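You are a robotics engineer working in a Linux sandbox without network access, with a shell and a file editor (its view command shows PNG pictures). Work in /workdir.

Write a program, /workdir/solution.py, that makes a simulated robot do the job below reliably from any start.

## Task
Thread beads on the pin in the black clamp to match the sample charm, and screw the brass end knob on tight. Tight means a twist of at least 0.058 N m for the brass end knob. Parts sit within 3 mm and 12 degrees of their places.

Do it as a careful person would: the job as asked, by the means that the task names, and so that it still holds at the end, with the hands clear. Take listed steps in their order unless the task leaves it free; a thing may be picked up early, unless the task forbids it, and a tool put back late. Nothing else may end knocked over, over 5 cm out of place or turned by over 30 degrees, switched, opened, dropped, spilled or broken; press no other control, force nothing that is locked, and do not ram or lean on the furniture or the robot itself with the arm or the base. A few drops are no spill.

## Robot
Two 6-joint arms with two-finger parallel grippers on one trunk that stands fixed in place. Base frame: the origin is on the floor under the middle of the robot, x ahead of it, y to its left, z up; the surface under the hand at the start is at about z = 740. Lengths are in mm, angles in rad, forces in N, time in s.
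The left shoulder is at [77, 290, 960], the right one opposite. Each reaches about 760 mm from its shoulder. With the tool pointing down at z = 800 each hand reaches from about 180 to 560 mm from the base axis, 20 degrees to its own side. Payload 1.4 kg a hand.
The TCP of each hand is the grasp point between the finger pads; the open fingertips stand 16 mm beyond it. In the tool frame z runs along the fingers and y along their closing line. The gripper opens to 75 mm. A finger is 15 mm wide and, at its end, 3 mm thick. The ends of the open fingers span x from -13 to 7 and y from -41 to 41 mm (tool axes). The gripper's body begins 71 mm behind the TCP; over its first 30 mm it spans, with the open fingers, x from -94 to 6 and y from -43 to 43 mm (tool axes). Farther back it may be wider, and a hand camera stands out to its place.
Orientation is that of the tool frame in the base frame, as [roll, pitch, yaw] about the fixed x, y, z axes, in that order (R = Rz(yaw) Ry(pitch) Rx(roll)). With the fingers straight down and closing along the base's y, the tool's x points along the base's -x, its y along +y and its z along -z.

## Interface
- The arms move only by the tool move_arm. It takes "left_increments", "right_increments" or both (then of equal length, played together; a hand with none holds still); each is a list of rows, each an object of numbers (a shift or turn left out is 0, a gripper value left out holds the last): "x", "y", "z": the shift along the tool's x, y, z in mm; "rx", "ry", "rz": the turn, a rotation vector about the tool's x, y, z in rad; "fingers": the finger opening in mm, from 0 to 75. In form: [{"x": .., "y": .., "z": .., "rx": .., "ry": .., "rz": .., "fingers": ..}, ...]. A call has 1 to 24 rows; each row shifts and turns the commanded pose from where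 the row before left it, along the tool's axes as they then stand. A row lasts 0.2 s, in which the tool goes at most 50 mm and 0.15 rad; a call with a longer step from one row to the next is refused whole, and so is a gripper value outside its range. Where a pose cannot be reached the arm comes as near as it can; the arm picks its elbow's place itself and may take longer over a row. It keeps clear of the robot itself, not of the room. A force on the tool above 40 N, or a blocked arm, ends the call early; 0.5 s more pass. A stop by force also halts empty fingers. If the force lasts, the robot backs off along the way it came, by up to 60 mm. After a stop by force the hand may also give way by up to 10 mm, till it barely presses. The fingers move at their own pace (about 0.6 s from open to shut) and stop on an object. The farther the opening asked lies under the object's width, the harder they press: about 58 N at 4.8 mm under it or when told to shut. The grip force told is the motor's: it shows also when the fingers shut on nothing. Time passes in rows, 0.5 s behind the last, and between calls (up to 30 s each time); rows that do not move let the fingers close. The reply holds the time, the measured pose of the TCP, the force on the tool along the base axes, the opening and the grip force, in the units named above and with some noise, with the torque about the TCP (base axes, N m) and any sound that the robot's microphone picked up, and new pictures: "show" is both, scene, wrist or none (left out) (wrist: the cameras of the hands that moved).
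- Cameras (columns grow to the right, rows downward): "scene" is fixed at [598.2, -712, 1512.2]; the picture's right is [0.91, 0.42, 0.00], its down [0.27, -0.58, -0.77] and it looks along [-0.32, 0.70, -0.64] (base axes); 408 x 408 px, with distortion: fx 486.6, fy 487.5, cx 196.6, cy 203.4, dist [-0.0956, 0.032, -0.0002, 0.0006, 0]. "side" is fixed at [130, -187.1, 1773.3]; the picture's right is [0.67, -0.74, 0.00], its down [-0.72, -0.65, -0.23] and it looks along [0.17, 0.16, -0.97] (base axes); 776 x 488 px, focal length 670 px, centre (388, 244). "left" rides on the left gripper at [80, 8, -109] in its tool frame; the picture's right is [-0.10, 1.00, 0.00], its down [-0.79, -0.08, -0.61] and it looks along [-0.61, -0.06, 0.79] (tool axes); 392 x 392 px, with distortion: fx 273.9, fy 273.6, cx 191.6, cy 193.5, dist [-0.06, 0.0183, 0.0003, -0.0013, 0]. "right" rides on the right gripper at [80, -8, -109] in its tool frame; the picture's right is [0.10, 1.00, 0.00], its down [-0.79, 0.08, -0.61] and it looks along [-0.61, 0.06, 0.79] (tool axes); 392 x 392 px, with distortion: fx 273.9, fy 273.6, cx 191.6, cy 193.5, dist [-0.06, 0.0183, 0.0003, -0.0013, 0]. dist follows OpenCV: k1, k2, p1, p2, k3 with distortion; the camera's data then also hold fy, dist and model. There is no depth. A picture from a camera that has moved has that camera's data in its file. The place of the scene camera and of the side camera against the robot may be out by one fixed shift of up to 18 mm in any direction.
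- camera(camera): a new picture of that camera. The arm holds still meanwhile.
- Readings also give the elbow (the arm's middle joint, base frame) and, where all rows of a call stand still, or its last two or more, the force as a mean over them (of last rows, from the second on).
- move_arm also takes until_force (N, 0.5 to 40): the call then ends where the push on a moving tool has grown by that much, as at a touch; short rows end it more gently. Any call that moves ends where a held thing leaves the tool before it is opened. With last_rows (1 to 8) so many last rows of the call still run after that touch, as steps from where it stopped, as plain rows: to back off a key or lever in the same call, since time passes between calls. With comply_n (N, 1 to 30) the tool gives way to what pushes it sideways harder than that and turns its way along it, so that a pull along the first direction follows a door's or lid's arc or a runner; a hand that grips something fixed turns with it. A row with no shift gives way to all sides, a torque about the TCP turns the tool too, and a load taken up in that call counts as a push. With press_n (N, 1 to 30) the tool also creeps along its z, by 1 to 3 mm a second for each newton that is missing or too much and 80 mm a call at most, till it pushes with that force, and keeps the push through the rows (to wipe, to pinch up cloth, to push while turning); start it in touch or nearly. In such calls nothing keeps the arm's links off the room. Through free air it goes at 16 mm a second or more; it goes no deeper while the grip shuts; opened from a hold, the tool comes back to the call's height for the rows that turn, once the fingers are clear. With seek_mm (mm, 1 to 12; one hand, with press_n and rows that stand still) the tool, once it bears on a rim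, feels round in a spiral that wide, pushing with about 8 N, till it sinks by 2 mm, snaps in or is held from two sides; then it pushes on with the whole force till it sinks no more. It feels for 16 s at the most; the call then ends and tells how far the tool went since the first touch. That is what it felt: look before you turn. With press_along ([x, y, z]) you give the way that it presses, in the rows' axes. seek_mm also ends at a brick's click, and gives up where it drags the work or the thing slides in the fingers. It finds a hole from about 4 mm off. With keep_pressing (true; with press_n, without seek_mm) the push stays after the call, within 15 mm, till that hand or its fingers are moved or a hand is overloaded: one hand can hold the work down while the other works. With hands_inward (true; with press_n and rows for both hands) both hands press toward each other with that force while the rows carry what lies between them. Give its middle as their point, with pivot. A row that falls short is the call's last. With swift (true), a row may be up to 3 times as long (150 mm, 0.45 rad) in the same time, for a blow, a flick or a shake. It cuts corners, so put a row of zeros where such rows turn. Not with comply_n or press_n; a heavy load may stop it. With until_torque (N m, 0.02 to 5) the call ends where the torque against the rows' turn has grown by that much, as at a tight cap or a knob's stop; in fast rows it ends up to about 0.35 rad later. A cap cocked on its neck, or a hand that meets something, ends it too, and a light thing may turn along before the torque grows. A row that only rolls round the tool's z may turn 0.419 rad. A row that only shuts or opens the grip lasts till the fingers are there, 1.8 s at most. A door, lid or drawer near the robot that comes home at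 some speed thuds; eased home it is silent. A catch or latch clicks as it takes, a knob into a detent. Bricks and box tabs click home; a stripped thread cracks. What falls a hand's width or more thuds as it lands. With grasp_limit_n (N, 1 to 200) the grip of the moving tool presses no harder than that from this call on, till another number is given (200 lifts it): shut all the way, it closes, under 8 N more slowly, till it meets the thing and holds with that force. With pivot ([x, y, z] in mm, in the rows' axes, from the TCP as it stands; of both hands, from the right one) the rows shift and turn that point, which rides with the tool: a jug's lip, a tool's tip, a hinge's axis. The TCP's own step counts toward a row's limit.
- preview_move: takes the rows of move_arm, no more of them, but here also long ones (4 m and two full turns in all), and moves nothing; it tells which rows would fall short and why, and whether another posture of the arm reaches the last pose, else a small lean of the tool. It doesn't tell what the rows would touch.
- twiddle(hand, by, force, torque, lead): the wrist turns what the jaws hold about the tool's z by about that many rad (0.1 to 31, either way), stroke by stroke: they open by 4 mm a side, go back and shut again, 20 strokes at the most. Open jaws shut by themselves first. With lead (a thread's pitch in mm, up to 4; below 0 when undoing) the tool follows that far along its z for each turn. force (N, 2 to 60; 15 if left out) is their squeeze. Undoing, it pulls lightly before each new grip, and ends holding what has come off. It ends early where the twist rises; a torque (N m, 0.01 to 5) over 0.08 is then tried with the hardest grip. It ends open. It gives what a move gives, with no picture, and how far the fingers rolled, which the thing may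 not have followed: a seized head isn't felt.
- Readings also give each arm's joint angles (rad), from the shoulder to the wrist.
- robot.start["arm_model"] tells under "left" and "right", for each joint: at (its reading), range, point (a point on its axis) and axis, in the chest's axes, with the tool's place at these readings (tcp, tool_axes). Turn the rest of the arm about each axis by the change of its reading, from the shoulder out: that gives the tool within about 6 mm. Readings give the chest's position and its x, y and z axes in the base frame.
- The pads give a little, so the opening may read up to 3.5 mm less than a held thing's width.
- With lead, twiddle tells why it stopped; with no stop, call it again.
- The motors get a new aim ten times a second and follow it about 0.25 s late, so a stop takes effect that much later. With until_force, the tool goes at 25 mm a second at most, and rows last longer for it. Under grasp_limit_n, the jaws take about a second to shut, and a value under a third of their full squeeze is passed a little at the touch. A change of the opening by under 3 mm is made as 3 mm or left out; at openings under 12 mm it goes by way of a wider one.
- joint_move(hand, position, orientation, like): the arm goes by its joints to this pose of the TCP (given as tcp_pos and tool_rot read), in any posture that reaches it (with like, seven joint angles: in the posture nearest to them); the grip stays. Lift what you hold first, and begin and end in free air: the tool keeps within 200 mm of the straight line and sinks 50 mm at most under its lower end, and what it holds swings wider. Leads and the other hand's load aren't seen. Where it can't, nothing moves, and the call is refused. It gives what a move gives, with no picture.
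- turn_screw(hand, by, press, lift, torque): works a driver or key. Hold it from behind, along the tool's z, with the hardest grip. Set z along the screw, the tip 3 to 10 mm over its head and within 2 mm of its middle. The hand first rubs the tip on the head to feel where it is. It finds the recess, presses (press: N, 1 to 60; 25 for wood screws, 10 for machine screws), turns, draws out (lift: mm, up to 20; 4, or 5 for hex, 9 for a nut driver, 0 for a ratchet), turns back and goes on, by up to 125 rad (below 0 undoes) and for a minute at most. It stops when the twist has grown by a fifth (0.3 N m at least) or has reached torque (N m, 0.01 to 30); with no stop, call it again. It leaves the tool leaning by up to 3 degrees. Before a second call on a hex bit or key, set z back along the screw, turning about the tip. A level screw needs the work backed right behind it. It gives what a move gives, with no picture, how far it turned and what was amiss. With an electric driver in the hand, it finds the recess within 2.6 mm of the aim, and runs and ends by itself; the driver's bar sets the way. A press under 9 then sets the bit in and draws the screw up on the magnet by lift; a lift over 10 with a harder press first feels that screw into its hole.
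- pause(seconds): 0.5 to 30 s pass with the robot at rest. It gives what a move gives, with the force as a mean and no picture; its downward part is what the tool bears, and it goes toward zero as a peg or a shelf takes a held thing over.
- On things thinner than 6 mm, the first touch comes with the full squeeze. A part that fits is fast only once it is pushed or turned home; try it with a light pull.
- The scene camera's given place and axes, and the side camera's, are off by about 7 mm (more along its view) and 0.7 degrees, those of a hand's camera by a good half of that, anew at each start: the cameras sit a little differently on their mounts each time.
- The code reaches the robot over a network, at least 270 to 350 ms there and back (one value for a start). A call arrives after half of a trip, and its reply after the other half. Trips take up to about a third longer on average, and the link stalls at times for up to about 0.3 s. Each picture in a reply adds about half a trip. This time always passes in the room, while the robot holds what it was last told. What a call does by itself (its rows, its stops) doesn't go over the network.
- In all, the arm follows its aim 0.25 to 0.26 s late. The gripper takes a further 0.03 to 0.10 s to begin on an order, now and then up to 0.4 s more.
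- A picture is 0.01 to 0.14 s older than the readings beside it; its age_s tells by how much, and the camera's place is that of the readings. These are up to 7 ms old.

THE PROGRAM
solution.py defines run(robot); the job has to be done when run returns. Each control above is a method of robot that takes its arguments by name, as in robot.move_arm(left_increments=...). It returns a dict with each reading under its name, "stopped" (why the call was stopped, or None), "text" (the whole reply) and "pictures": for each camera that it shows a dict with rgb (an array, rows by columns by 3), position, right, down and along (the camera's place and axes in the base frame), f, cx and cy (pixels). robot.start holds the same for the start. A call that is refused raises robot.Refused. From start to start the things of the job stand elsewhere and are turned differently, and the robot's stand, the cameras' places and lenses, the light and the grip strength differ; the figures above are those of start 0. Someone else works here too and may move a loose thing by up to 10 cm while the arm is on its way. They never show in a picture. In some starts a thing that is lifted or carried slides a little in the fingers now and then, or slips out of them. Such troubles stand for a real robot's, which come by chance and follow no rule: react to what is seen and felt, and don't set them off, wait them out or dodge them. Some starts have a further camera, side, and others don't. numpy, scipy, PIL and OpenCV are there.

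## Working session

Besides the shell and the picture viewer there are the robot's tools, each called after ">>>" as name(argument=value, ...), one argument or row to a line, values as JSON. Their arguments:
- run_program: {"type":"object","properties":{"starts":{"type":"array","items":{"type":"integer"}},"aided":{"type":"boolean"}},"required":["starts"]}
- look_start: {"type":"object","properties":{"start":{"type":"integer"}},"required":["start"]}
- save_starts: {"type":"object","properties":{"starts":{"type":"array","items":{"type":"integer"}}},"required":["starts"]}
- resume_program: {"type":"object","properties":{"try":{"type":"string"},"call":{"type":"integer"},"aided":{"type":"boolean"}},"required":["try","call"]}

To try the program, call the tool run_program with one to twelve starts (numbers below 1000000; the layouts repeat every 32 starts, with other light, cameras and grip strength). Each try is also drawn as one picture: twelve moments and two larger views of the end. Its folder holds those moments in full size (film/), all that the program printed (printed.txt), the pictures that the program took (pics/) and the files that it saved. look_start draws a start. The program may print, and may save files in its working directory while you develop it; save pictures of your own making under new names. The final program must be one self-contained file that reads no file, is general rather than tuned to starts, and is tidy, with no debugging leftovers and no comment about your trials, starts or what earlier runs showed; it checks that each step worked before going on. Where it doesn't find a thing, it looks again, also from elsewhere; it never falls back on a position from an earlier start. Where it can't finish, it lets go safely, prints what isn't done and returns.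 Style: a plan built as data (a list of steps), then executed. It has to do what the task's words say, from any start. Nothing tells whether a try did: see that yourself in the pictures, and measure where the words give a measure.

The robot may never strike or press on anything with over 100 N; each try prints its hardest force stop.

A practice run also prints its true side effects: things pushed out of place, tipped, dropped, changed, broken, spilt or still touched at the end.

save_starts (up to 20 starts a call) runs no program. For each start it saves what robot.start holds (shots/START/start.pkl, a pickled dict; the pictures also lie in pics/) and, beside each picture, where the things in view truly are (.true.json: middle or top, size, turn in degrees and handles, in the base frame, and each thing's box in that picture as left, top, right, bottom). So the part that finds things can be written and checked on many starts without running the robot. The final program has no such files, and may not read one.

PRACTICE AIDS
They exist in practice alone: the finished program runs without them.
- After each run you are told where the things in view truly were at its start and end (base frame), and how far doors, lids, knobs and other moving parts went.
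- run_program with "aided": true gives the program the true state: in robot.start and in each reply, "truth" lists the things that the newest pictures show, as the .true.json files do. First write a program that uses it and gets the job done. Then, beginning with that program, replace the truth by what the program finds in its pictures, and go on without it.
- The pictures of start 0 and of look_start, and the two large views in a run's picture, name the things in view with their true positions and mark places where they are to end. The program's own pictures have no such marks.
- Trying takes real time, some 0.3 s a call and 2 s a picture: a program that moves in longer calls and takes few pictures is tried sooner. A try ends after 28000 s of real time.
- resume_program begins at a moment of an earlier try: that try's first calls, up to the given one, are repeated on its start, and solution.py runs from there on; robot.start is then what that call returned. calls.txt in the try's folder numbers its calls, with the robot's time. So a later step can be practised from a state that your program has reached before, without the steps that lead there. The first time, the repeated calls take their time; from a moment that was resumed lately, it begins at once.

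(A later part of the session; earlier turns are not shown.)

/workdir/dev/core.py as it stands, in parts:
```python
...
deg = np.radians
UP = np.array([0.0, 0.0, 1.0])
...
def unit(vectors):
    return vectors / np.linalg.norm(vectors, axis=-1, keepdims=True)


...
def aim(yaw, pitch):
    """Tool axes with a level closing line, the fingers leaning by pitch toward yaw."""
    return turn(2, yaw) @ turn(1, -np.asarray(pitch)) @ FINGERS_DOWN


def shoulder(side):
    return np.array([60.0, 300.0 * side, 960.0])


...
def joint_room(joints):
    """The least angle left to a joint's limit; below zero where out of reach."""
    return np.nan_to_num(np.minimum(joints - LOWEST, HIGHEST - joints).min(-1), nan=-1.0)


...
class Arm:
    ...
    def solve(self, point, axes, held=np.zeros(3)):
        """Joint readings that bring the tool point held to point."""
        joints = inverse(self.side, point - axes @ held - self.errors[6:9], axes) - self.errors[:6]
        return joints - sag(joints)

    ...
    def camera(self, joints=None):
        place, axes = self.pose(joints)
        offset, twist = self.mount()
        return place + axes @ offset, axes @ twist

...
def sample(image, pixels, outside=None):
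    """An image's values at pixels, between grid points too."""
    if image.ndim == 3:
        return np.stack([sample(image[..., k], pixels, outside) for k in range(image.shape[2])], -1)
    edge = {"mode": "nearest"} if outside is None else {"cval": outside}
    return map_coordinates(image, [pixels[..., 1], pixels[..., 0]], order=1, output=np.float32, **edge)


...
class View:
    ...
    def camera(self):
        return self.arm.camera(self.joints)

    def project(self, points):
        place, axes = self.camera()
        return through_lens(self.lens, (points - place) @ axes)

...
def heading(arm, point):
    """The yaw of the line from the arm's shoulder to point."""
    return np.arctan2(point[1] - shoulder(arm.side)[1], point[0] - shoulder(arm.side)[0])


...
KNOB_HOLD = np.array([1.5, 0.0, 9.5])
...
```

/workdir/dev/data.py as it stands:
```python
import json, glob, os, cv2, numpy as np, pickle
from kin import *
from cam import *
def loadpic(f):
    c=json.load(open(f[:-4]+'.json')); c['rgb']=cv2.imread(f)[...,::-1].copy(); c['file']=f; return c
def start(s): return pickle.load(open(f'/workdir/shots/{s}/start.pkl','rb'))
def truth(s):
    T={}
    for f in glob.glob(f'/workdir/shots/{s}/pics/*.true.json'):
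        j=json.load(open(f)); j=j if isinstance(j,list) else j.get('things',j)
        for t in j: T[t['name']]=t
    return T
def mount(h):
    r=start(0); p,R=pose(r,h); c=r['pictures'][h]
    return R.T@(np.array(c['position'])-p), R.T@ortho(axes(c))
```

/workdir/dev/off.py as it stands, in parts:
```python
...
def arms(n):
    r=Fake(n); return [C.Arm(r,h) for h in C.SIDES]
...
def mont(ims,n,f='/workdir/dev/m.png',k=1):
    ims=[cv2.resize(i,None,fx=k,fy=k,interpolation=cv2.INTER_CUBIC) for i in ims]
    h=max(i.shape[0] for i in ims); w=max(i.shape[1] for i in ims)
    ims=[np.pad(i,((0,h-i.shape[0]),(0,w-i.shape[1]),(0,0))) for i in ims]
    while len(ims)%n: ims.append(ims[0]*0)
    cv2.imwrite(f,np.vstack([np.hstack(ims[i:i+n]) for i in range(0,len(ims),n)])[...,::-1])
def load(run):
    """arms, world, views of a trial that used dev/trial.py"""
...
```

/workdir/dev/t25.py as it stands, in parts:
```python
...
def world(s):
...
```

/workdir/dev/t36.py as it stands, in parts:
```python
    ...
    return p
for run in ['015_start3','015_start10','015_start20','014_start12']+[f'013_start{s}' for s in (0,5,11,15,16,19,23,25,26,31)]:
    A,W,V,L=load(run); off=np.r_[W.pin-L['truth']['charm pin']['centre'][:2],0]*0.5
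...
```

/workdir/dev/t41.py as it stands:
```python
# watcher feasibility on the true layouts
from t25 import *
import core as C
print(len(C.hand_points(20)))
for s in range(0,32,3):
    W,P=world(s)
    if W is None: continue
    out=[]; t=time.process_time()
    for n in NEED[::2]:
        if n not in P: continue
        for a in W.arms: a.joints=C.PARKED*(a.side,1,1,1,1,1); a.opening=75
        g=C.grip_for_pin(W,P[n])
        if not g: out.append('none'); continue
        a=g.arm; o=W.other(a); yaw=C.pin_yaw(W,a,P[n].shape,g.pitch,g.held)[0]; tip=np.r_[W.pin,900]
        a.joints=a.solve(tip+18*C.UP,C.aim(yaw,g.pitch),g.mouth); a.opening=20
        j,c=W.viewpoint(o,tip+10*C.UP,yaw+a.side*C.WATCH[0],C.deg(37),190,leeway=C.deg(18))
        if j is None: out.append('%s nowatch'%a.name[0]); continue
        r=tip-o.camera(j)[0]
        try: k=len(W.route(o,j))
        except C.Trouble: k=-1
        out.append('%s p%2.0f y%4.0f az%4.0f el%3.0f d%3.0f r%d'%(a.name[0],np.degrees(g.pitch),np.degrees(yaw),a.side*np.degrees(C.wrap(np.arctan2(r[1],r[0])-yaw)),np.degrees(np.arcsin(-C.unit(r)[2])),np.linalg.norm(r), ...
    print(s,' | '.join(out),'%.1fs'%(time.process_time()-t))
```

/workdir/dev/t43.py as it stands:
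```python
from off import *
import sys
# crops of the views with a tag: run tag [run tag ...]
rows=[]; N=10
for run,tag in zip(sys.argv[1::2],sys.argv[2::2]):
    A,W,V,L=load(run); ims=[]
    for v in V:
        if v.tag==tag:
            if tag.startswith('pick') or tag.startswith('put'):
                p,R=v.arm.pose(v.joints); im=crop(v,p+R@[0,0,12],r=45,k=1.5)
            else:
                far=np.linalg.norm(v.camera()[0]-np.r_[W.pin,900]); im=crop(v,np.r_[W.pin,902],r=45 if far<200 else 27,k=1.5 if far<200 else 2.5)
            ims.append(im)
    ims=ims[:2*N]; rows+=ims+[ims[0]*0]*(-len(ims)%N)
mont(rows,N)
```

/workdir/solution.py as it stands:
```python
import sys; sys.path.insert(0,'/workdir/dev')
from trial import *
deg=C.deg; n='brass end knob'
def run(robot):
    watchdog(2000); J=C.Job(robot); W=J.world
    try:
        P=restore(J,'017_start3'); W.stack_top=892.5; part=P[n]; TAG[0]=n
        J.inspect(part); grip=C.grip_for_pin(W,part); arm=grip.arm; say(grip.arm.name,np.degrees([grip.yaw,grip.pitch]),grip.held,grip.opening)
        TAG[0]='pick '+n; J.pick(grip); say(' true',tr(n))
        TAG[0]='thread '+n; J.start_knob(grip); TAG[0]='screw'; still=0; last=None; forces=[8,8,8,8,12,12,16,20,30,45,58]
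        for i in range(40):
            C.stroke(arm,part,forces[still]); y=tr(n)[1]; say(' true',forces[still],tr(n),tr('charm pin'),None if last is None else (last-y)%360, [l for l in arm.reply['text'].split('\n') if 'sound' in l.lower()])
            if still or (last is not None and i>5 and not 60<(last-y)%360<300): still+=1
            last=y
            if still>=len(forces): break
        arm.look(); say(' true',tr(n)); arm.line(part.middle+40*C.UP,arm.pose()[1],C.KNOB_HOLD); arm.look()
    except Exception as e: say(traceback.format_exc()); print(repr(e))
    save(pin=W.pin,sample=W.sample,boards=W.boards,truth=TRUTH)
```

```bash
cd /workdir; cat runs/018_start3/say.txt | cut -c1-170; tail -3 runs/018_start3/calls.txt; cd dev; python t43.py 018_start3 'pick brass end knob' 018_start3 'thread brass end knob'
```

```text
inspect right gold knob [ 584.51 -275.65  745.3 ] tilt 0 fault 0.11 miss 0.7
right [ 0. 24.] [ 1.91  0.   11.54] 31
 sight [-0.89  0.29 -0.14] fill 0.75 fault 0.08
 sight [-1.16 -0.45 -0.18] fill 0.74 fault 0.08
 sight [ 0.6  -0.06  0.1 ] fill 0.78 fault 0.09
 touch 0.3 [ 0.16  0.47 -1.82] [-8.39, -0.69, 5.94]
 sight [-1.62 -0.56 -0.  ] fill 0.75 fault 0.15
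 sight [ 0.22 -0.76  0.91] fill 0.74 fault 0.18
 at False [ 0.54 -0.61  2.2 ]
 sight [-0.02 -0.13 -0.21] fill 0.74 fault 0.17
 at False [0.43 0.02 1.21]
 width 15.6 16.2
 hold [ 1.03  0.   10.59] [-0.48  0.15 -0.32] fault 0.10 0.09
 true ([578.0, -273.0, 772.0], 18.0, 1)
 hold [ 0.55  0.15 10.27] [ 0.02 -0.04  0.02] fault 0.10 0.10
  pin right [-0.63 -1.29 -1.59] clarity 1.33
  pin left [-0.52  0.85 -3.09] clarity 1.17
 measure far 0.46 high 1.03 score 0.79 tip [466.26 -33.61 897.7 ] miss [ 0.14 -0.82 20.61]
 hold [ 0.57  0.11 10.29] [0.05 0.09 0.03] fault 0.10 0.10
  pin right [ 0.23 -0.71 -0.74] clarity 1.19
  pin left [ 0.23  0.12 -0.16] clarity 0.87
 measure far 0.85 high -0.52 score 0.78 tip [466.42 -34.54 898.22] miss [-0.58 -0.87  7.29]
 hold [ 0.62  0.2  10.31] [0.03 0.03 0.02] fault 0.11 0.11
  pin right [ 0.11 -1.47 -1.66] clarity 1.24
  pin left [ 0.19  0.19 -0.41] clarity 0.78
 measure far 0.14 high 0.12 score 0.83 tip [466.86 -34.8  898.09] miss [-0.06 -0.44  7.4 ]
 hold [ 0.66  0.23 10.33] [ 0.01 -0.15  0.02] fault 0.09 0.09
 measure far -0.18 high 0.61 score 0.75 tip [466.9  -34.63 897.49] miss [-0.1  -0.09 -2.45]
 SUNK False 3.0 [ 0.17 -0.28  2.45] [-0.23, 0.0, 4.66]
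 started [469.19 -33.14 902.66] [466.9  -34.63 897.49]
Traceback (most recent call last):
  File "solution.py", line 10, in run
    TAG[0]='thread '+n; J.start_knob(grip); TAG[0]='screw'; still=0; last=None; forces=[8,8,8,8,12,12,16,20,30,45,58]
                        ~~~~~~~~~~~~^^^^^^
  File "/workdir/dev/core.py", line 1662, in start_knob
    arm.line(knob.middle + 4 * UP, aim(end, 0), KNOB_HOLD)
    ~~~~~~~~^^^^^^^^^^^^^^^^^^^^^^^^^^^^^^^^^^^^^^^^^^^^^^
  File "/workdir/dev/core.py", line 295, in line
    raise Trouble(f"the {self.name} arm cannot reach there")
core.Trouble: the right arm cannot reach there

724 1187.5 s move_arm
725 1190.5 s move_arm
726 1192.0 s move_armTraceback (most recent call last):
  File "/workdir/dev/t43.py", line 6, in <module>
    A,W,V,L=load(run); ims=[]
            ~~~~^^^^^
  File "/workdir/dev/off.py", line 32, in load
    assert len(files)==len(L['views']),(len(files),len(L['views']))
           ^^^^^^^^^^^^^^^^^^^^^^^^^^^
AssertionError: (19, 18)
```

View /workdir/dev/m.png

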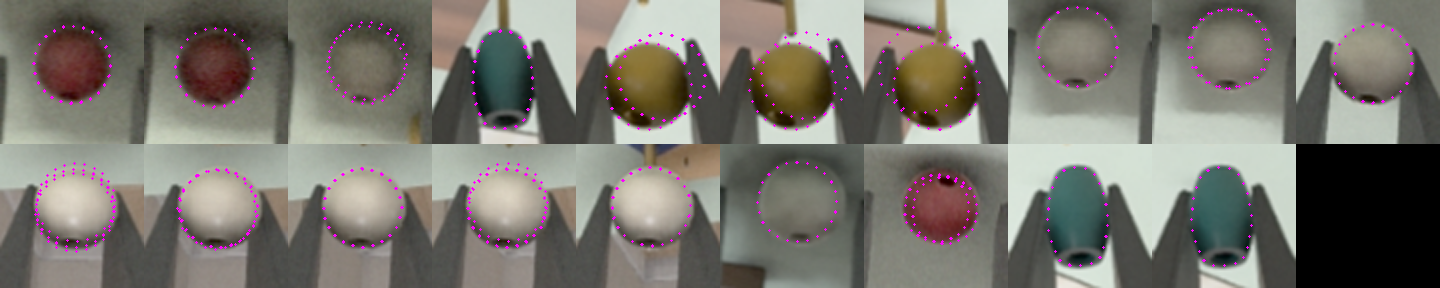

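```bash
cd /workdir/dev; sed -i "s/    assert len(files)==len(L\['views'\]),(len(files),len(L\['views'\]))/    files=files[-len(L['views']):]/" off.py; cat > t51.py <<'EOF'
from t25 import *
from core import *
pins=sorted({tuple(world(s)[0].pin) for s in range(32) if world(s)[0]}); print(pins)
A=arms(0)
for pin in [(465,20),(465,-30),(415,20),(365,20),(365,120)]:
    m=np.r_[pin,902.]; a=min(A,key=lambda a:np.linalg.norm(m-shoulder(a.side))); h=heading(a,m); out=[]
    for p in (0,8,15,22,30,38):
        for half in (70,50,35):
            j=a.solve(m,aim(h+deg(np.linspace(-half,half,15)),deg(p)),KNOB_HOLD)
            if joint_room(j).min()>deg(3): out.append('p%d h%d %s'%(p,half,np.degrees(np.ptp(j,axis=0))[:4].round().astype(int).tolist())); break
    print(pin,a.name[0],' | '.join(out))
EOF
timeout 300 python t51.py; python t43.py 018_start3 'pick brass end knob' 018_start3 'thread brass end knob'
```

```text
[(np.float64(365.0), np.float64(20.0)), (np.float64(415.0), np.float64(-80.0)), (np.float64(415.0), np.float64(-30.0)), (np.float64(415.0), np.float64(20.0)), (np.float64(415.0), np.float64(70.0)), (np.float64(415.0), np.float64(120.0)), (np.float64(465.0), np.float64(-30.0)), (np.float64(465.0), np.float64(20.0)), (np.float64(465.0), np.float64(70.0)), (np.float64(465.0), np.float64(120.0)), (np.float64(515.0), np.float64(-80.0)), (np.float64(515.0), np.float64(-30.0)), (np.float64(515.0), np.float64(120.0)), (np.float64(565.0), np.float64(-30.0))]
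(465, 20) l p15 h70 [0, 6, 12, 16] | p22 h70 [5, 11, 21, 25] | p30 h70 [11, 16, 29, 35] | p38 h70 [17, 20, 36, 45]
(465, -30) r p15 h70 [0, 5, 10, 15] | p22 h70 [5, 11, 19, 24] | p30 h70 [11, 15, 28, 34] | p38 h70 [17, 20, 35, 45]
(415, 20) l p8 h70 [5, 2, 4, 4] | p15 h70 [0, 4, 7, 13] | p22 h70 [6, 8, 15, 22] | p30 h70 [12, 13, 23, 32] | p38 h70 [18, 18, 30, 42]
(365, 20) l p0 h70 [11, 8, 13, 5] | p8 h70 [5, 2, 3, 4] | p15 h70 [0, 3, 5, 12] | p22 h70 [6, 8, 12, 20] | p30 h70 [13, 13, 20, 30] | p38 h70 [20, 17, 27, 40]
(365, 120) l p0 h70 [13, 6, 9, 3] | p8 h70 [6, 1, 2, 4] | p15 h70 [0, 3, 4, 11] | p22 h70 [7, 7, 10, 19] | p30 h70 [15, 13, 17, 28] | p38 h70 [23, 18, 24, 38]
```

View /workdir/dev/m.png

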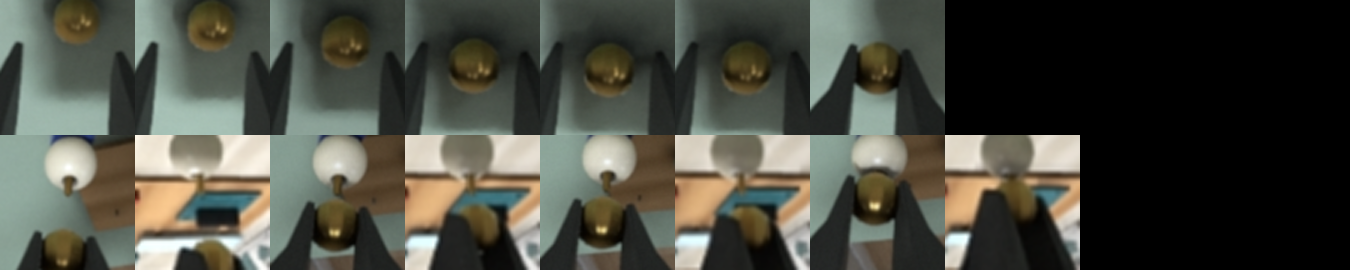

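```bash
cd /workdir/dev; sed -i 's/for pin in \[.*\]:/for pin in [(515,-80),(515,-30),(515,120),(565,-30),(465,120),(415,-80)]:/; s/(0,8,15,22,30,38)/(8,15,22,30,38,46,54)/; s/(70,50,35)/(70,60,50,40,30)/; s/; print(pins)//' t51.py; timeout 300 python t51.py; python - <<'EOF'
from t25 import *
d={}
for s in range(32):
    W,P=world(s)
    d.setdefault(tuple(W.pin.astype(int).tolist()) if W else None,[]).append(s)
print(d)
EOF
sed -i 's/for s in range(0,32,3):/import sys\nfor s in map(int,sys.argv[1:]):/; s/C.deg(37),190/C.deg(40),230/' t41.py
```

```text
(515, -80) r p15 h30 [0, 1, 3, 3] | p22 h60 [5, 9, 18, 20] | p30 h70 [11, 18, 33, 37] | p38 h70 [16, 22, 40, 47] | p46 h70 [21, 25, 46, 58] | p54 h70 [26, 28, 52, 69]
(515, -30) r p22 h40 [3, 6, 12, 11] | p30 h60 [10, 16, 30, 31] | p38 h60 [14, 17, 32, 36] | p46 h70 [20, 29, 54, 62] | p54 h70 [25, 30, 58, 72]
(515, 120) l p15 h70 [0, 6, 11, 15] | p22 h70 [5, 11, 20, 24] | p30 h70 [11, 16, 28, 35] | p38 h70 [17, 20, 36, 45] | p46 h70 [22, 24, 42, 56] | p54 h70 [27, 27, 49, 68]
(565, -30) r p38 h40 [10, 9, 18, 18] | p46 h50 [16, 15, 29, 32] | p54 h60 [22, 24, 48, 54]
(465, 120) l p8 h70 [5, 2, 3, 4] | p15 h70 [0, 3, 6, 13] | p22 h70 [6, 8, 14, 21] | p30 h70 [12, 13, 22, 31] | p38 h70 [18, 18, 29, 42] | p46 h70 [24, 22, 37, 53] | p54 h70 [30, 25, 44, 66]
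(415, -80) r p8 h70 [5, 2, 3, 4] | p15 h70 [0, 3, 5, 12] | p22 h70 [6, 8, 12, 20] | p30 h70 [13, 13, 20, 30] | p38 h70 [20, 17, 27, 40] | p46 h70 [26, 22, 35, 52] | p54 h70 [32, 26, 42, 65]
{(365, 20): [0, 24], (465, 70): [1, 13, 26], (415, 120): [2, 7, 15], (465, -30): [3, 8], (515, -30): [4, 5], (415, 70): [6, 11, 14, 20, 25, 31], (415, -30): [9, 27, 28], (465, 20): [10, 12], (515, 120): [16, 19], (565, -30): [17], (515, -80): [18, 30], (415, 20): [21], None: [22], (465, 120): [23], (415, -80): [29]}
```

```bash
cd /workdir/dev; grep -n "sample" ../runs/013_start0/solution.py | cut -c1-220; cat > t52.py <<'EOF'
from off import *
from core import *
ims=[]
for s in (0,5,11,15,16,18,19,21,23,25,26,31):
    A,W,V,L=load(f'013_start{s}')
    for v in [v for v in V if v.tag.startswith('sample')][:3]:
        c=np.r_[W.sample,840]; cam=v.camera()[0]; ac=unit(np.cross(c-cam,UP))
        g=c+np.arange(80,-90,-0.5)[:,None,None]*UP+np.arange(-20,20,0.5)[:,None]*ac
        im=sample(v.rgb,v.project(g),0).astype(np.uint8); cv2.putText(im,'%d e%d d%d'%(s,np.degrees(np.arcsin(unit(cam-c)[2])),np.linalg.norm(cam-c)),(0,10),0,0.3,(255,0,255),1); ims.append(im)
mont(ims,18)
EOF
python t52.py
```

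```text
8:        print('pin',W.pin,TRUTH['charm pin']['centre'],'sample',W.sample,TRUTH['sample charm']['centre'],np.array(W.scores),len(W.boards))
21:            if (W.sample[1]>0)==(arm.side>0):
22:                TAG[0]='sample'
23:                for sw in (-35,0,35): J.look(arm,np.r_[W.sample,850],deg(sw),deg(35),230)
28:    save(pin=W.pin,sample=W.sample,boards=W.boards,truth=TRUTH)
```

View /workdir/dev/m.png

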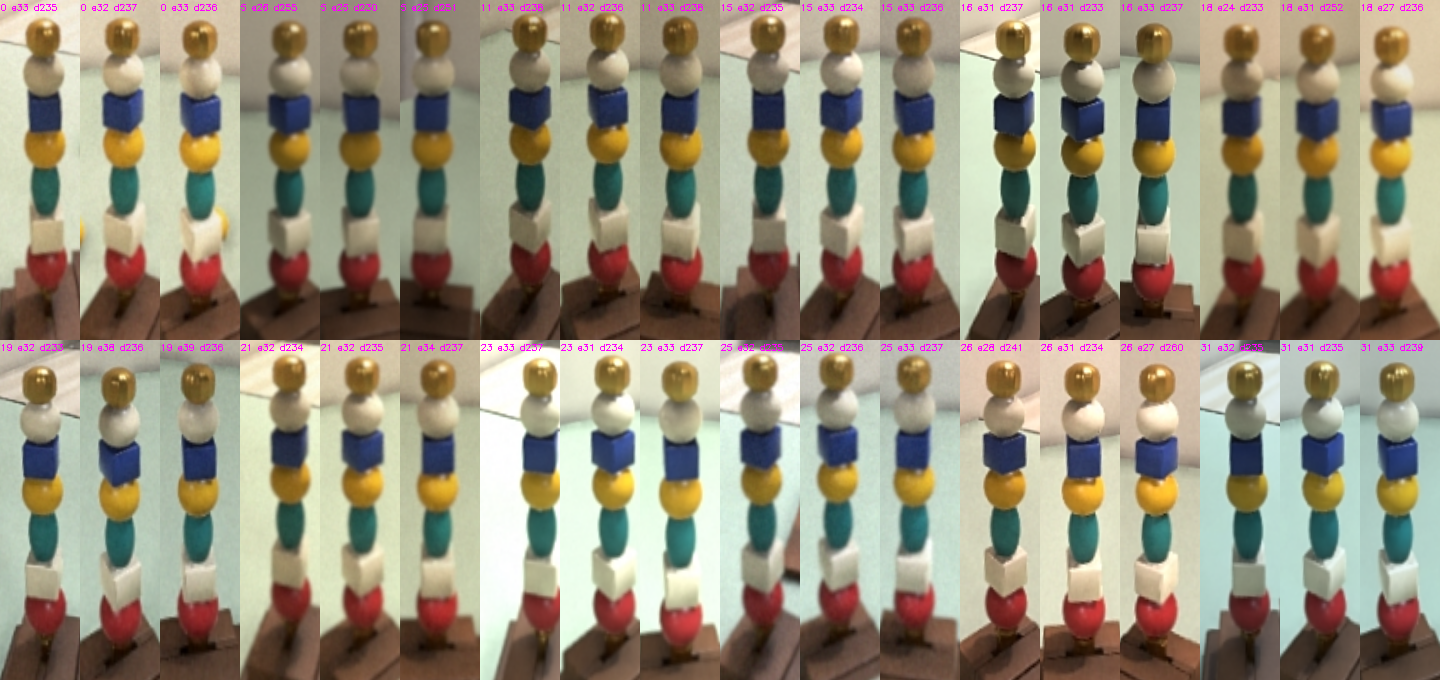

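```bash
cd /workdir && ls src dev runs | head -150 && wc -l src/*.py
```

```text
dev:
__pycache__
arm.py
build.py
cal1.pkl
cal1.py
cal2.py
cam.py
core.py
core_old.py
crops.py
data.py
kin.py
kin0.py
lint.sh
m.png
m1.png
m2.png
m3.png
mock.py
mock2.py
mont.py
mp.py
off.py
summ.py
summ.txt
t1.py
t10.py
t11.py
t12.py
t13.py
t14.py
t15.py
t16.py
t17.py
t18.py
t19.py
t2.py
t20.py
t21.py
t22.py
t23.py
t24.py
t25.py
t26.py
t27.py
t28.py
t29.py
t3.py
t30.py
t31.py
t32.py
t33.py
t34.py
t35.py
t36.py
t37.py
t38.py
t39.py
t4.py
t40.py
t41.py
t42.py
t43.py
t44.py
t45.py
t46.py
t47.py
t48.py
t49.py
t5.py
t50.py
t51.py
t52.py
t6.py
t7.py
t8.py
t9.py
trial.py

runs:
003_start0
004_start1
004_start9
005_start0
006_start0
007_start0
008_start0
009_start0
010_start0
011_start0
011_start1
011_start3
011_start5
012_start3
013_start0
013_start11
013_start15
013_start16
013_start18
013_start19
013_start21
013_start23
013_start25
013_start26
013_start31
013_start5
014_start12
014_start3
015_start10
015_start13
015_start20
015_start3
016_start10
016_start20
017_start12
017_start20
017_start3
018_start3

src:
a_head.py
b_geom.py
c_arm.py
d_view.py
e_world.py
f_fit.py
g_plan.py
h_hand.py
k_job.py
   24 src/a_head.py
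  150 src/b_geom.py
  198 src/c_arm.py
  292 src/d_view.py
  258 src/e_world.py
  297 src/f_fit.py
  107 src/g_plan.py
  209 src/h_hand.py
  127 src/k_job.py
 1662 total
```

```bash
cd /workdir && cat src/a_head.py src/b_geom.py src/c_arm.py
```

```text
"""Thread beads on the clamped pin to match the sample charm and screw the end knob on tight.

Lengths are in mm, angles in rad, forces in N. Poses are true poses in the base frame:
each arm's readings are corrected by errors that it learns from its own camera.
"""
import itertools
from dataclasses import dataclass, field
from functools import cached_property, lru_cache

import cv2
import numpy as np
from scipy.ndimage import map_coordinates
from scipy.optimize import least_squares
from scipy.spatial import ConvexHull
from scipy.spatial.transform import Rotation

deg = np.radians
UP = np.array([0.0, 0.0, 1.0])


class Trouble(Exception):
    """A step could not be done, or its check failed."""


# ---------------------------------------------------------------- the things of the job

TABLE = 740.0
BOARD = TABLE + 8           # top of a bead board
COLLAR = TABLE + 41.5       # where the first bead rests on the pin
PIN_TIP = TABLE + 160
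SAMPLE_TOP = TABLE + 171
HOLE = 2.25                 # radius of a bead's hole
WORK_AREA = np.array([[130.0, -420.0], [740.0, 420.0]])


def ball(radius, low, high):
    heights = radius * np.sin(np.linspace(np.arcsin(low / radius), np.arcsin(high / radius), 13))
    return np.column_stack([np.sqrt(radius ** 2 - heights ** 2), heights])


@dataclass(frozen=True, eq=False)
class Shape:
    name: str
    width: float
    below: float                # from the middle down to the foot
    above: float
    profile: np.ndarray = None  # radius and height of a turned shape; None for the cube

    def reach(self, cosines):
        """How far a turned shape reaches from its middle in directions with these cosines to its axis."""
        known = np.sin(deg(np.arange(-90, 91, 2)))
        return np.interp(cosines, known, (np.column_stack([np.sqrt(1 - known ** 2), known]) @ self.profile.T).max(1))

    @cached_property
    def corners(self):
        """Points whose hull is the upright shape."""
        if self.profile is None:
            signs = np.array(list(itertools.product((-1, 1), repeat=3)))
            return np.vstack([signs * (self.below - 1 + 0.9 * np.eye(3)[k]) for k in range(3)])
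        return np.array([(r * np.cos(a), r * np.sin(a), z)
                         for r, z in self.profile for a in deg(np.arange(0, 360, 12))])


ROUND = Shape("round", 21, 9.5, 9.5, ball(10.35, -9.5, 9.5))
CUBE = Shape("cube", 16, 8, 8)
BARREL = Shape("barrel", 15, 11, 11, np.array([(7.2 - 2.3 * z * z, 10.8 * z) for z in np.linspace(-1, 1, 7)]))
KNOB = Shape("knob", 17, 8.3, 8.5, np.array([(3.6, -8.35), (5.5, -7.4), (7, -5.9), (8.2, -4), (8.6, -2.1), (8.6, 2.2),
                                             (8.2, 4), (7, 5.8), (5.2, 7.3), (3, 8.25), (0, 8.45)]))
BEAD_SHAPES = (ROUND, CUBE, BARREL)


# ---------------------------------------------------------------- the arms' geometry

SIDES = {"left": 1.0, "right": -1.0}
LINKS = (((0, 0, 0), 2), ((20, 0, 0), 1), ((0, 0, 264), 1), ((245, 0, 60), 1),
         ((0, 0, -74), 0), ((0, 0, 0), 2))     # offset to each joint, and its axis
WRIST_TO_TCP = np.array([44.0, 0.0, 166.3])
FINGERS_DOWN = np.diag([-1.0, 1.0, -1.0])
LOWEST = np.array([-2.583, -1.536, -1.03, -3.107, -1.536, -2.059])
HIGHEST = np.array([2.583, 2.059, 1.483, -0.035, 1.536, 2.059])
BEAM_FRONT, BEAM_TOP = 160.0, 852.0             # the platform that carries the arms


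def unit(vectors):
    return vectors / np.linalg.norm(vectors, axis=-1, keepdims=True)


def wrap(angle, period=2 * np.pi):
    return (angle + period / 2) % period - period / 2


def turn(axis, angle):
    """Rotation matrices about the x, y or z axis (0, 1, 2)."""
    matrix = np.zeros(np.shape(angle) + (3, 3))
    i, j = (axis + 1) % 3, (axis + 2) % 3
    matrix[..., axis, axis] = 1
    matrix[..., i, i] = matrix[..., j, j] = np.cos(angle)
    matrix[..., j, i] = np.sin(angle)
    matrix[..., i, j] = -np.sin(angle)
    return matrix


def aim(yaw, pitch):
    """Tool axes with a level closing line, the fingers leaning by pitch toward yaw."""
    return turn(2, yaw) @ turn(1, -np.asarray(pitch)) @ FINGERS_DOWN


def shoulder(side):
    return np.array([60.0, 300.0 * side, 960.0])


def chain(side, joints):
    """The places of the six joints, and the TCP's place and axes."""
    place, axes, places = shoulder(side), np.eye(3), []
    for (offset, axis), angle in zip(LINKS, np.moveaxis(joints, -1, 0)):
        place = place + axes @ np.array(offset, float)
        axes = axes @ turn(axis, angle)
        places.append(place)
    axes = axes @ FINGERS_DOWN
    return places, place + axes @ WRIST_TO_TCP, axes


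def forward(side, joints):
    return chain(side, joints)[1:]


def inverse(side, place, axes):
    """Joint angles for TCP poses; NaN where a pose is too far."""
    wrist = place - axes @ WRIST_TO_TCP - shoulder(side)
    swing = np.arctan2(wrist[..., 1], wrist[..., 0])
    rest = turn(2, -swing) @ axes @ FINGERS_DOWN
    nod = np.arctan2(rest[..., 0, 2], rest[..., 2, 2])
    out = np.hypot(wrist[..., 0], wrist[..., 1]) - 20 + 74 * np.sin(nod)
    up = wrist[..., 2] + 74 * np.cos(nod)
    upper, lower = 264.0, np.hypot(245, 60)
    cosine = (out ** 2 + up ** 2 - upper ** 2 - lower ** 2) / (2 * upper * lower)
    bend = np.arccos(np.where(np.abs(cosine) <= 1, cosine, np.nan))
    lean = np.arctan2(out, up) - np.arctan2(lower * np.sin(bend), upper + lower * np.cos(bend))
    elbow = bend - np.arctan2(245, 60)
    return np.stack([swing, lean, elbow, nod - lean - elbow,
                     -np.arcsin(np.clip(rest[..., 1, 2], -1, 1)),
                     np.arctan2(rest[..., 1, 0], rest[..., 1, 1])], -1)


def sag(joints):
    """How much farther than their motors the arm's weight turns the links."""
    lean, elbow, nod, tilt = np.moveaxis(joints[..., 1:5], -1, 0)
    out = 0.264 * np.sin(lean) + 0.252 * np.cos(lean + elbow - 0.24) - 0.37
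    none = np.zeros_like(out)
    return deg(np.stack([none, 1.82 * out, none + 0.3, -0.86 * np.sin(lean + elbow + nod), -0.57 * np.sin(tilt), none], -1))


def joint_room(joints):
    """The least angle left to a joint's limit; below zero where out of reach."""
    return np.nan_to_num(np.minimum(joints - LOWEST, HIGHEST - joints).min(-1), nan=-1.0)


def box(xs, ys, zs):
    return np.array(list(itertools.product(xs, ys, zs)), float)


@lru_cache(None)
def hand_pieces(opening):
    """The hand as convex pieces, each given by its corners in tool axes; the fingers first."""
    tip = [(7, 3, 16), (-6, 3, 16), (7, 14, -30), (-55, 20, -30)]
    root = [(7, 14, -30), (-55, 20, -30), (7, 33, -60), (-96, 33, -50), (7, 33, -71), (-96, 33, -71)]
    fingers = [np.array([(x, side * (opening / 2 + y), z) for x, thick, z in piece for y in (0, thick)])
               for piece in (tip, root) for side in (-1, 1)]
    return fingers + [box((-94, 7), (-45, 45), (-101, -58)),       # rails
                      box((-96, -10), (-34, 34), (-150, -101)),    # motor
                      box((-120, 10), (-60, 60), (-215, -150)),    # wrist
                      box((-10, 102), (-22, 22), (-140, -102))]    # camera on its stick


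# ---------------------------------------------------------------- moving an arm

FRICTION = deg([0.33, 1.05, 1.05, 0.8, 0.8, 0.75])   # by this much a moving joint trails its aim
JERK = deg([0.08, 0.2, 0.5, 0.2, 0.2, 0.2])          # scatter of a joint's smallest steps
PLAY = deg([0.14, 0.05, 0.04, 0.03, 0.15, 0.10])     # slack between motor and link
PUSH = deg(2.4)                                       # a shoulder this far behind its aim is bearing on something
WIDE = 75.0


class Arm:
    """One arm, driven in joint space, with its friction fed forward."""

    def __init__(self, robot, name):
        self.robot, self.name, self.side = robot, name, SIDES[name]
        self.errors = np.zeros(15)   # joint offsets, base shift, camera turn, camera shift
        self.table_tint = None
        self.opening = WIDE
        self.play = np.zeros(6)
        self.joints = self.command = self.read_joints(robot.start)
        self.reply = robot.start
        self.camera_place = np.array([80.0, 7.7 * self.side, -109.0])
        self.camera_axes = turn(2, deg(90 + 5.57 * self.side)) @ turn(0, deg(-37.68))

    def read_joints(self, reply):
        axes = Rotation.from_euler("xyz", reply[f"{self.name}_tool_rot"]).as_matrix()
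        return inverse(self.side, np.array(reply[f"{self.name}_tcp_pos"], float), axes)

    def reading(self, key):
        return self.reply[f"{self.name}_{key}"]

    def pose(self, joints=None):
        """The true TCP pose at these joint readings, or now."""
        joints = self.joints + self.play if joints is None else joints
        place, axes = forward(self.side, joints + sag(joints) + self.errors[:6])
        return place + self.errors[6:9], axes

    def point(self, held, joints=None):
        """Where a point given in tool axes truly is."""
        place, axes = self.pose(joints)
        return place + axes @ held

    def solve(self, point, axes, held=np.zeros(3)):
        """Joint readings that bring the tool point held to point."""
        joints = inverse(self.side, point - axes @ held - self.errors[6:9], axes) - self.errors[:6]
        return joints - sag(joints)

    def mount(self):
        """The camera's true place and axes in the tool frame."""
        twist = Rotation.from_rotvec(self.errors[9:12] - deg([0.4, 0, 0])).as_matrix()
        return self.camera_place + self.errors[12:], self.camera_axes @ twist

    def camera(self, joints=None):
        place, axes = self.pose(joints)
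        offset, twist = self.mount()
        return place + axes @ offset, axes @ twist

    def take(self, reply, via=None):
        """Note a reply's readings; via is a waypoint passed shortly before the end."""
        joints = self.read_joints(reply)
        for before, after in itertools.pairwise([self.joints, joints] if via is None else [self.joints, via, joints]):
            moved = np.sign(after - before) * np.maximum(np.abs(after - before) - deg(0.1), 0)
            self.play = np.clip(self.play - moved, -PLAY, PLAY)
        self.joints, self.reply = joints, reply

    def jump(self, joints):
        """Go by the robot's own joint move, which also tells us its aim anew."""
        place, axes = forward(self.side, joints)
        self.take(self.robot.joint_move(hand=self.name, position=place.tolist(),
                                        orientation=Rotation.from_matrix(axes).as_euler("xyz").tolist()))
        self.command = np.array(joints)

    def rows(self, waypoints, step):
        """The rows that lead the aim through joint waypoints, at most step mm each."""
        rows = []
        for goal in waypoints:
            goal = np.clip(goal, LOWEST + 0.005, HIGHEST - 0.005)
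            places, axes = forward(self.side, np.linspace(self.command, goal, 9))
            far = np.linalg.norm(np.diff(places, axis=0), axis=1).max() / step
            turned = Rotation.from_matrix(axes[:-1].swapaxes(1, 2) @ axes[1:]).magnitude().max() / 0.13
            count = max(1, int(np.ceil(8 * max(far, turned))))
            places, axes = forward(self.side, np.linspace(self.command, goal, count + 1))
            for i in range(count):
                shift = (places[i + 1] - places[i]) @ axes[i]
                twist = Rotation.from_matrix(axes[i].T @ axes[i + 1]).as_rotvec()
                rows.append(dict(zip(("x", "y", "z", "rx", "ry", "rz"), [*shift.tolist(), *twist.tolist()])))
            self.command = goal
        return rows

    def send(self, rows, via=None, **options):
        for first in range(0, len(rows), 24):
            reply = self.robot.move_arm(**{f"{self.name}_increments": rows[first:first + 24]}, **options)
            if reply["stopped"] or first + 24 >= len(rows):
                self.take(reply, via)
            if reply["stopped"]:
                self.jump(self.joints)
                raise Trouble(f"the {self.name} arm was stopped: {reply['stopped']}")
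        if np.abs(self.command - self.joints).max() > deg(7):
            self.jump(self.joints)
            raise Trouble(f"the {self.name} arm did not get where it was sent")

    def follow(self, path, step=35.0, bias=0.0, lead=FRICTION, **options):
        """Run along joint waypoints, each joint led by its friction while it moves."""
        path = np.vstack([self.joints, path])
        aims = []
        for start, goal in itertools.pairwise(path):
            ahead = lead * np.clip((goal - start) / deg(0.25), -1, 1) + bias
            aims.append(goal + ahead)
        rows = self.rows(aims, step) + [{}, {}]
        self.send(rows, via=path[-2] if len(path) > 3 else None, **options)

    def line(self, point, axes, held=np.zeros(3), step=20.0):
        """Carry the tool point held to point along a straight line."""
        start = self.point(held)
        count = int(np.linalg.norm(point - start) / step) + 1
        now = self.pose()[1]
        twist = Rotation.from_matrix(now.T @ axes).as_rotvec()
        shares = np.linspace(0, 1, count + 1)[1:, None]
        path = self.solve(start + shares * (point - start),
                          now @ Rotation.from_rotvec(shares * twist).as_matrix(), held)
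        if joint_room(path).min() < 0:
            raise Trouble(f"the {self.name} arm cannot reach there")
        self.follow(path, step * 1.5)

    def slopes(self, held):
        """How the tool point held moves with each joint: 3 by 6, mm per rad."""
        return (self.point(held, self.joints + 1e-4 * np.eye(6)) - self.point(held, self.joints)).T / 1e-4

    def settle(self, point, held=np.zeros(3), within=(1.0, 1.0, 1.0), tries=8):
        """Creep up to point by as few joints as will do, for a joint that sticks does not stray.

        within is the error allowed along x, y and z, or a matrix that maps an error to its share of what is allowed.
        """
        scale = np.diag(1 / np.array(within)) if np.ndim(within) == 1 else within
        last = np.zeros(6)
        for _ in range(tries):
            miss = scale @ (point - self.point(held))
            if np.linalg.norm(miss) < 1:
                return True
            step = fewest_joints(scale @ self.slopes(held), miss)
            way = np.sign(step)
            strain = np.where(way * last > 0, way * (self.command - self.joints), 0)
            goal = self.joints + step + way * np.clip(strain, 0.9 * FRICTION, 2.2 * FRICTION)
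            self.send(self.rows(np.linspace(self.command, goal, 3)[1:], 20) + [{}, {}])
            last = way
        return np.linalg.norm(scale @ (point - self.point(held))) < 1

    def sink(self, depth, held):
        """Lower the tool point held by the shoulder alone, which leaves the other joints stuck where they are.

        It pushes with a few newtons at most; returns whether it got all the way.
        """
        goal, lead = self.point(held)[2] - depth, FRICTION[1]
        for _ in range(5):
            joints = self.joints.copy()
            joints[1] += min((goal - self.point(held)[2]) / self.slopes(held)[2, 1] + lead, PUSH + deg(0.3))
            self.send(self.rows([joints], 5) + [{}, {}])
            lead = (self.command - self.joints)[1]
            if self.point(held)[2] < goal + 1.2:
                return True
            if lead > PUSH:
                break
        return False

    def sinking_way(self, held):
        """How the tool point held shifts for each mm that it sinks."""
        way = self.slopes(held)[:, 1]
        return -way / way[2]

    def relax(self):
        """Take the strain off the joints without moving."""
        self.send(self.rows([self.joints], 30) + [{}])

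    def fingers(self, opening, force=None):
        """Open or shut the grip; returns the opening that it gets to."""
        options = {} if force is None else {"grasp_limit_n": force}
        self.send(self.rows([self.joints], 30) + [{"fingers": opening}], **options)
        self.opening = opening or self.reading("width")
        return self.reading("width")

    def look(self):
        return View(self, self.robot.camera(camera=self.name)["pictures"][self.name])


def fewest_joints(slopes, miss):
    """The joint step that best makes up miss, given each moving joint's jerk."""
    best, least = None, np.inf
    for count in (1, 2, 3):
        for chosen in map(list, itertools.combinations(range(6), count)):
            part = slopes[:, chosen]
            angles = np.linalg.solve(part.T @ part + np.eye(count) / deg(2.5) ** 2, part.T @ miss)
            cost = (np.sum((miss - part @ angles) ** 2) + np.sum((part * JERK[chosen]) ** 2) * 0.5
                    + np.sum((angles / deg(2.5)) ** 2))
            if cost < least:
                best, least = np.zeros(6), cost
                best[chosen] = angles
    return best
```

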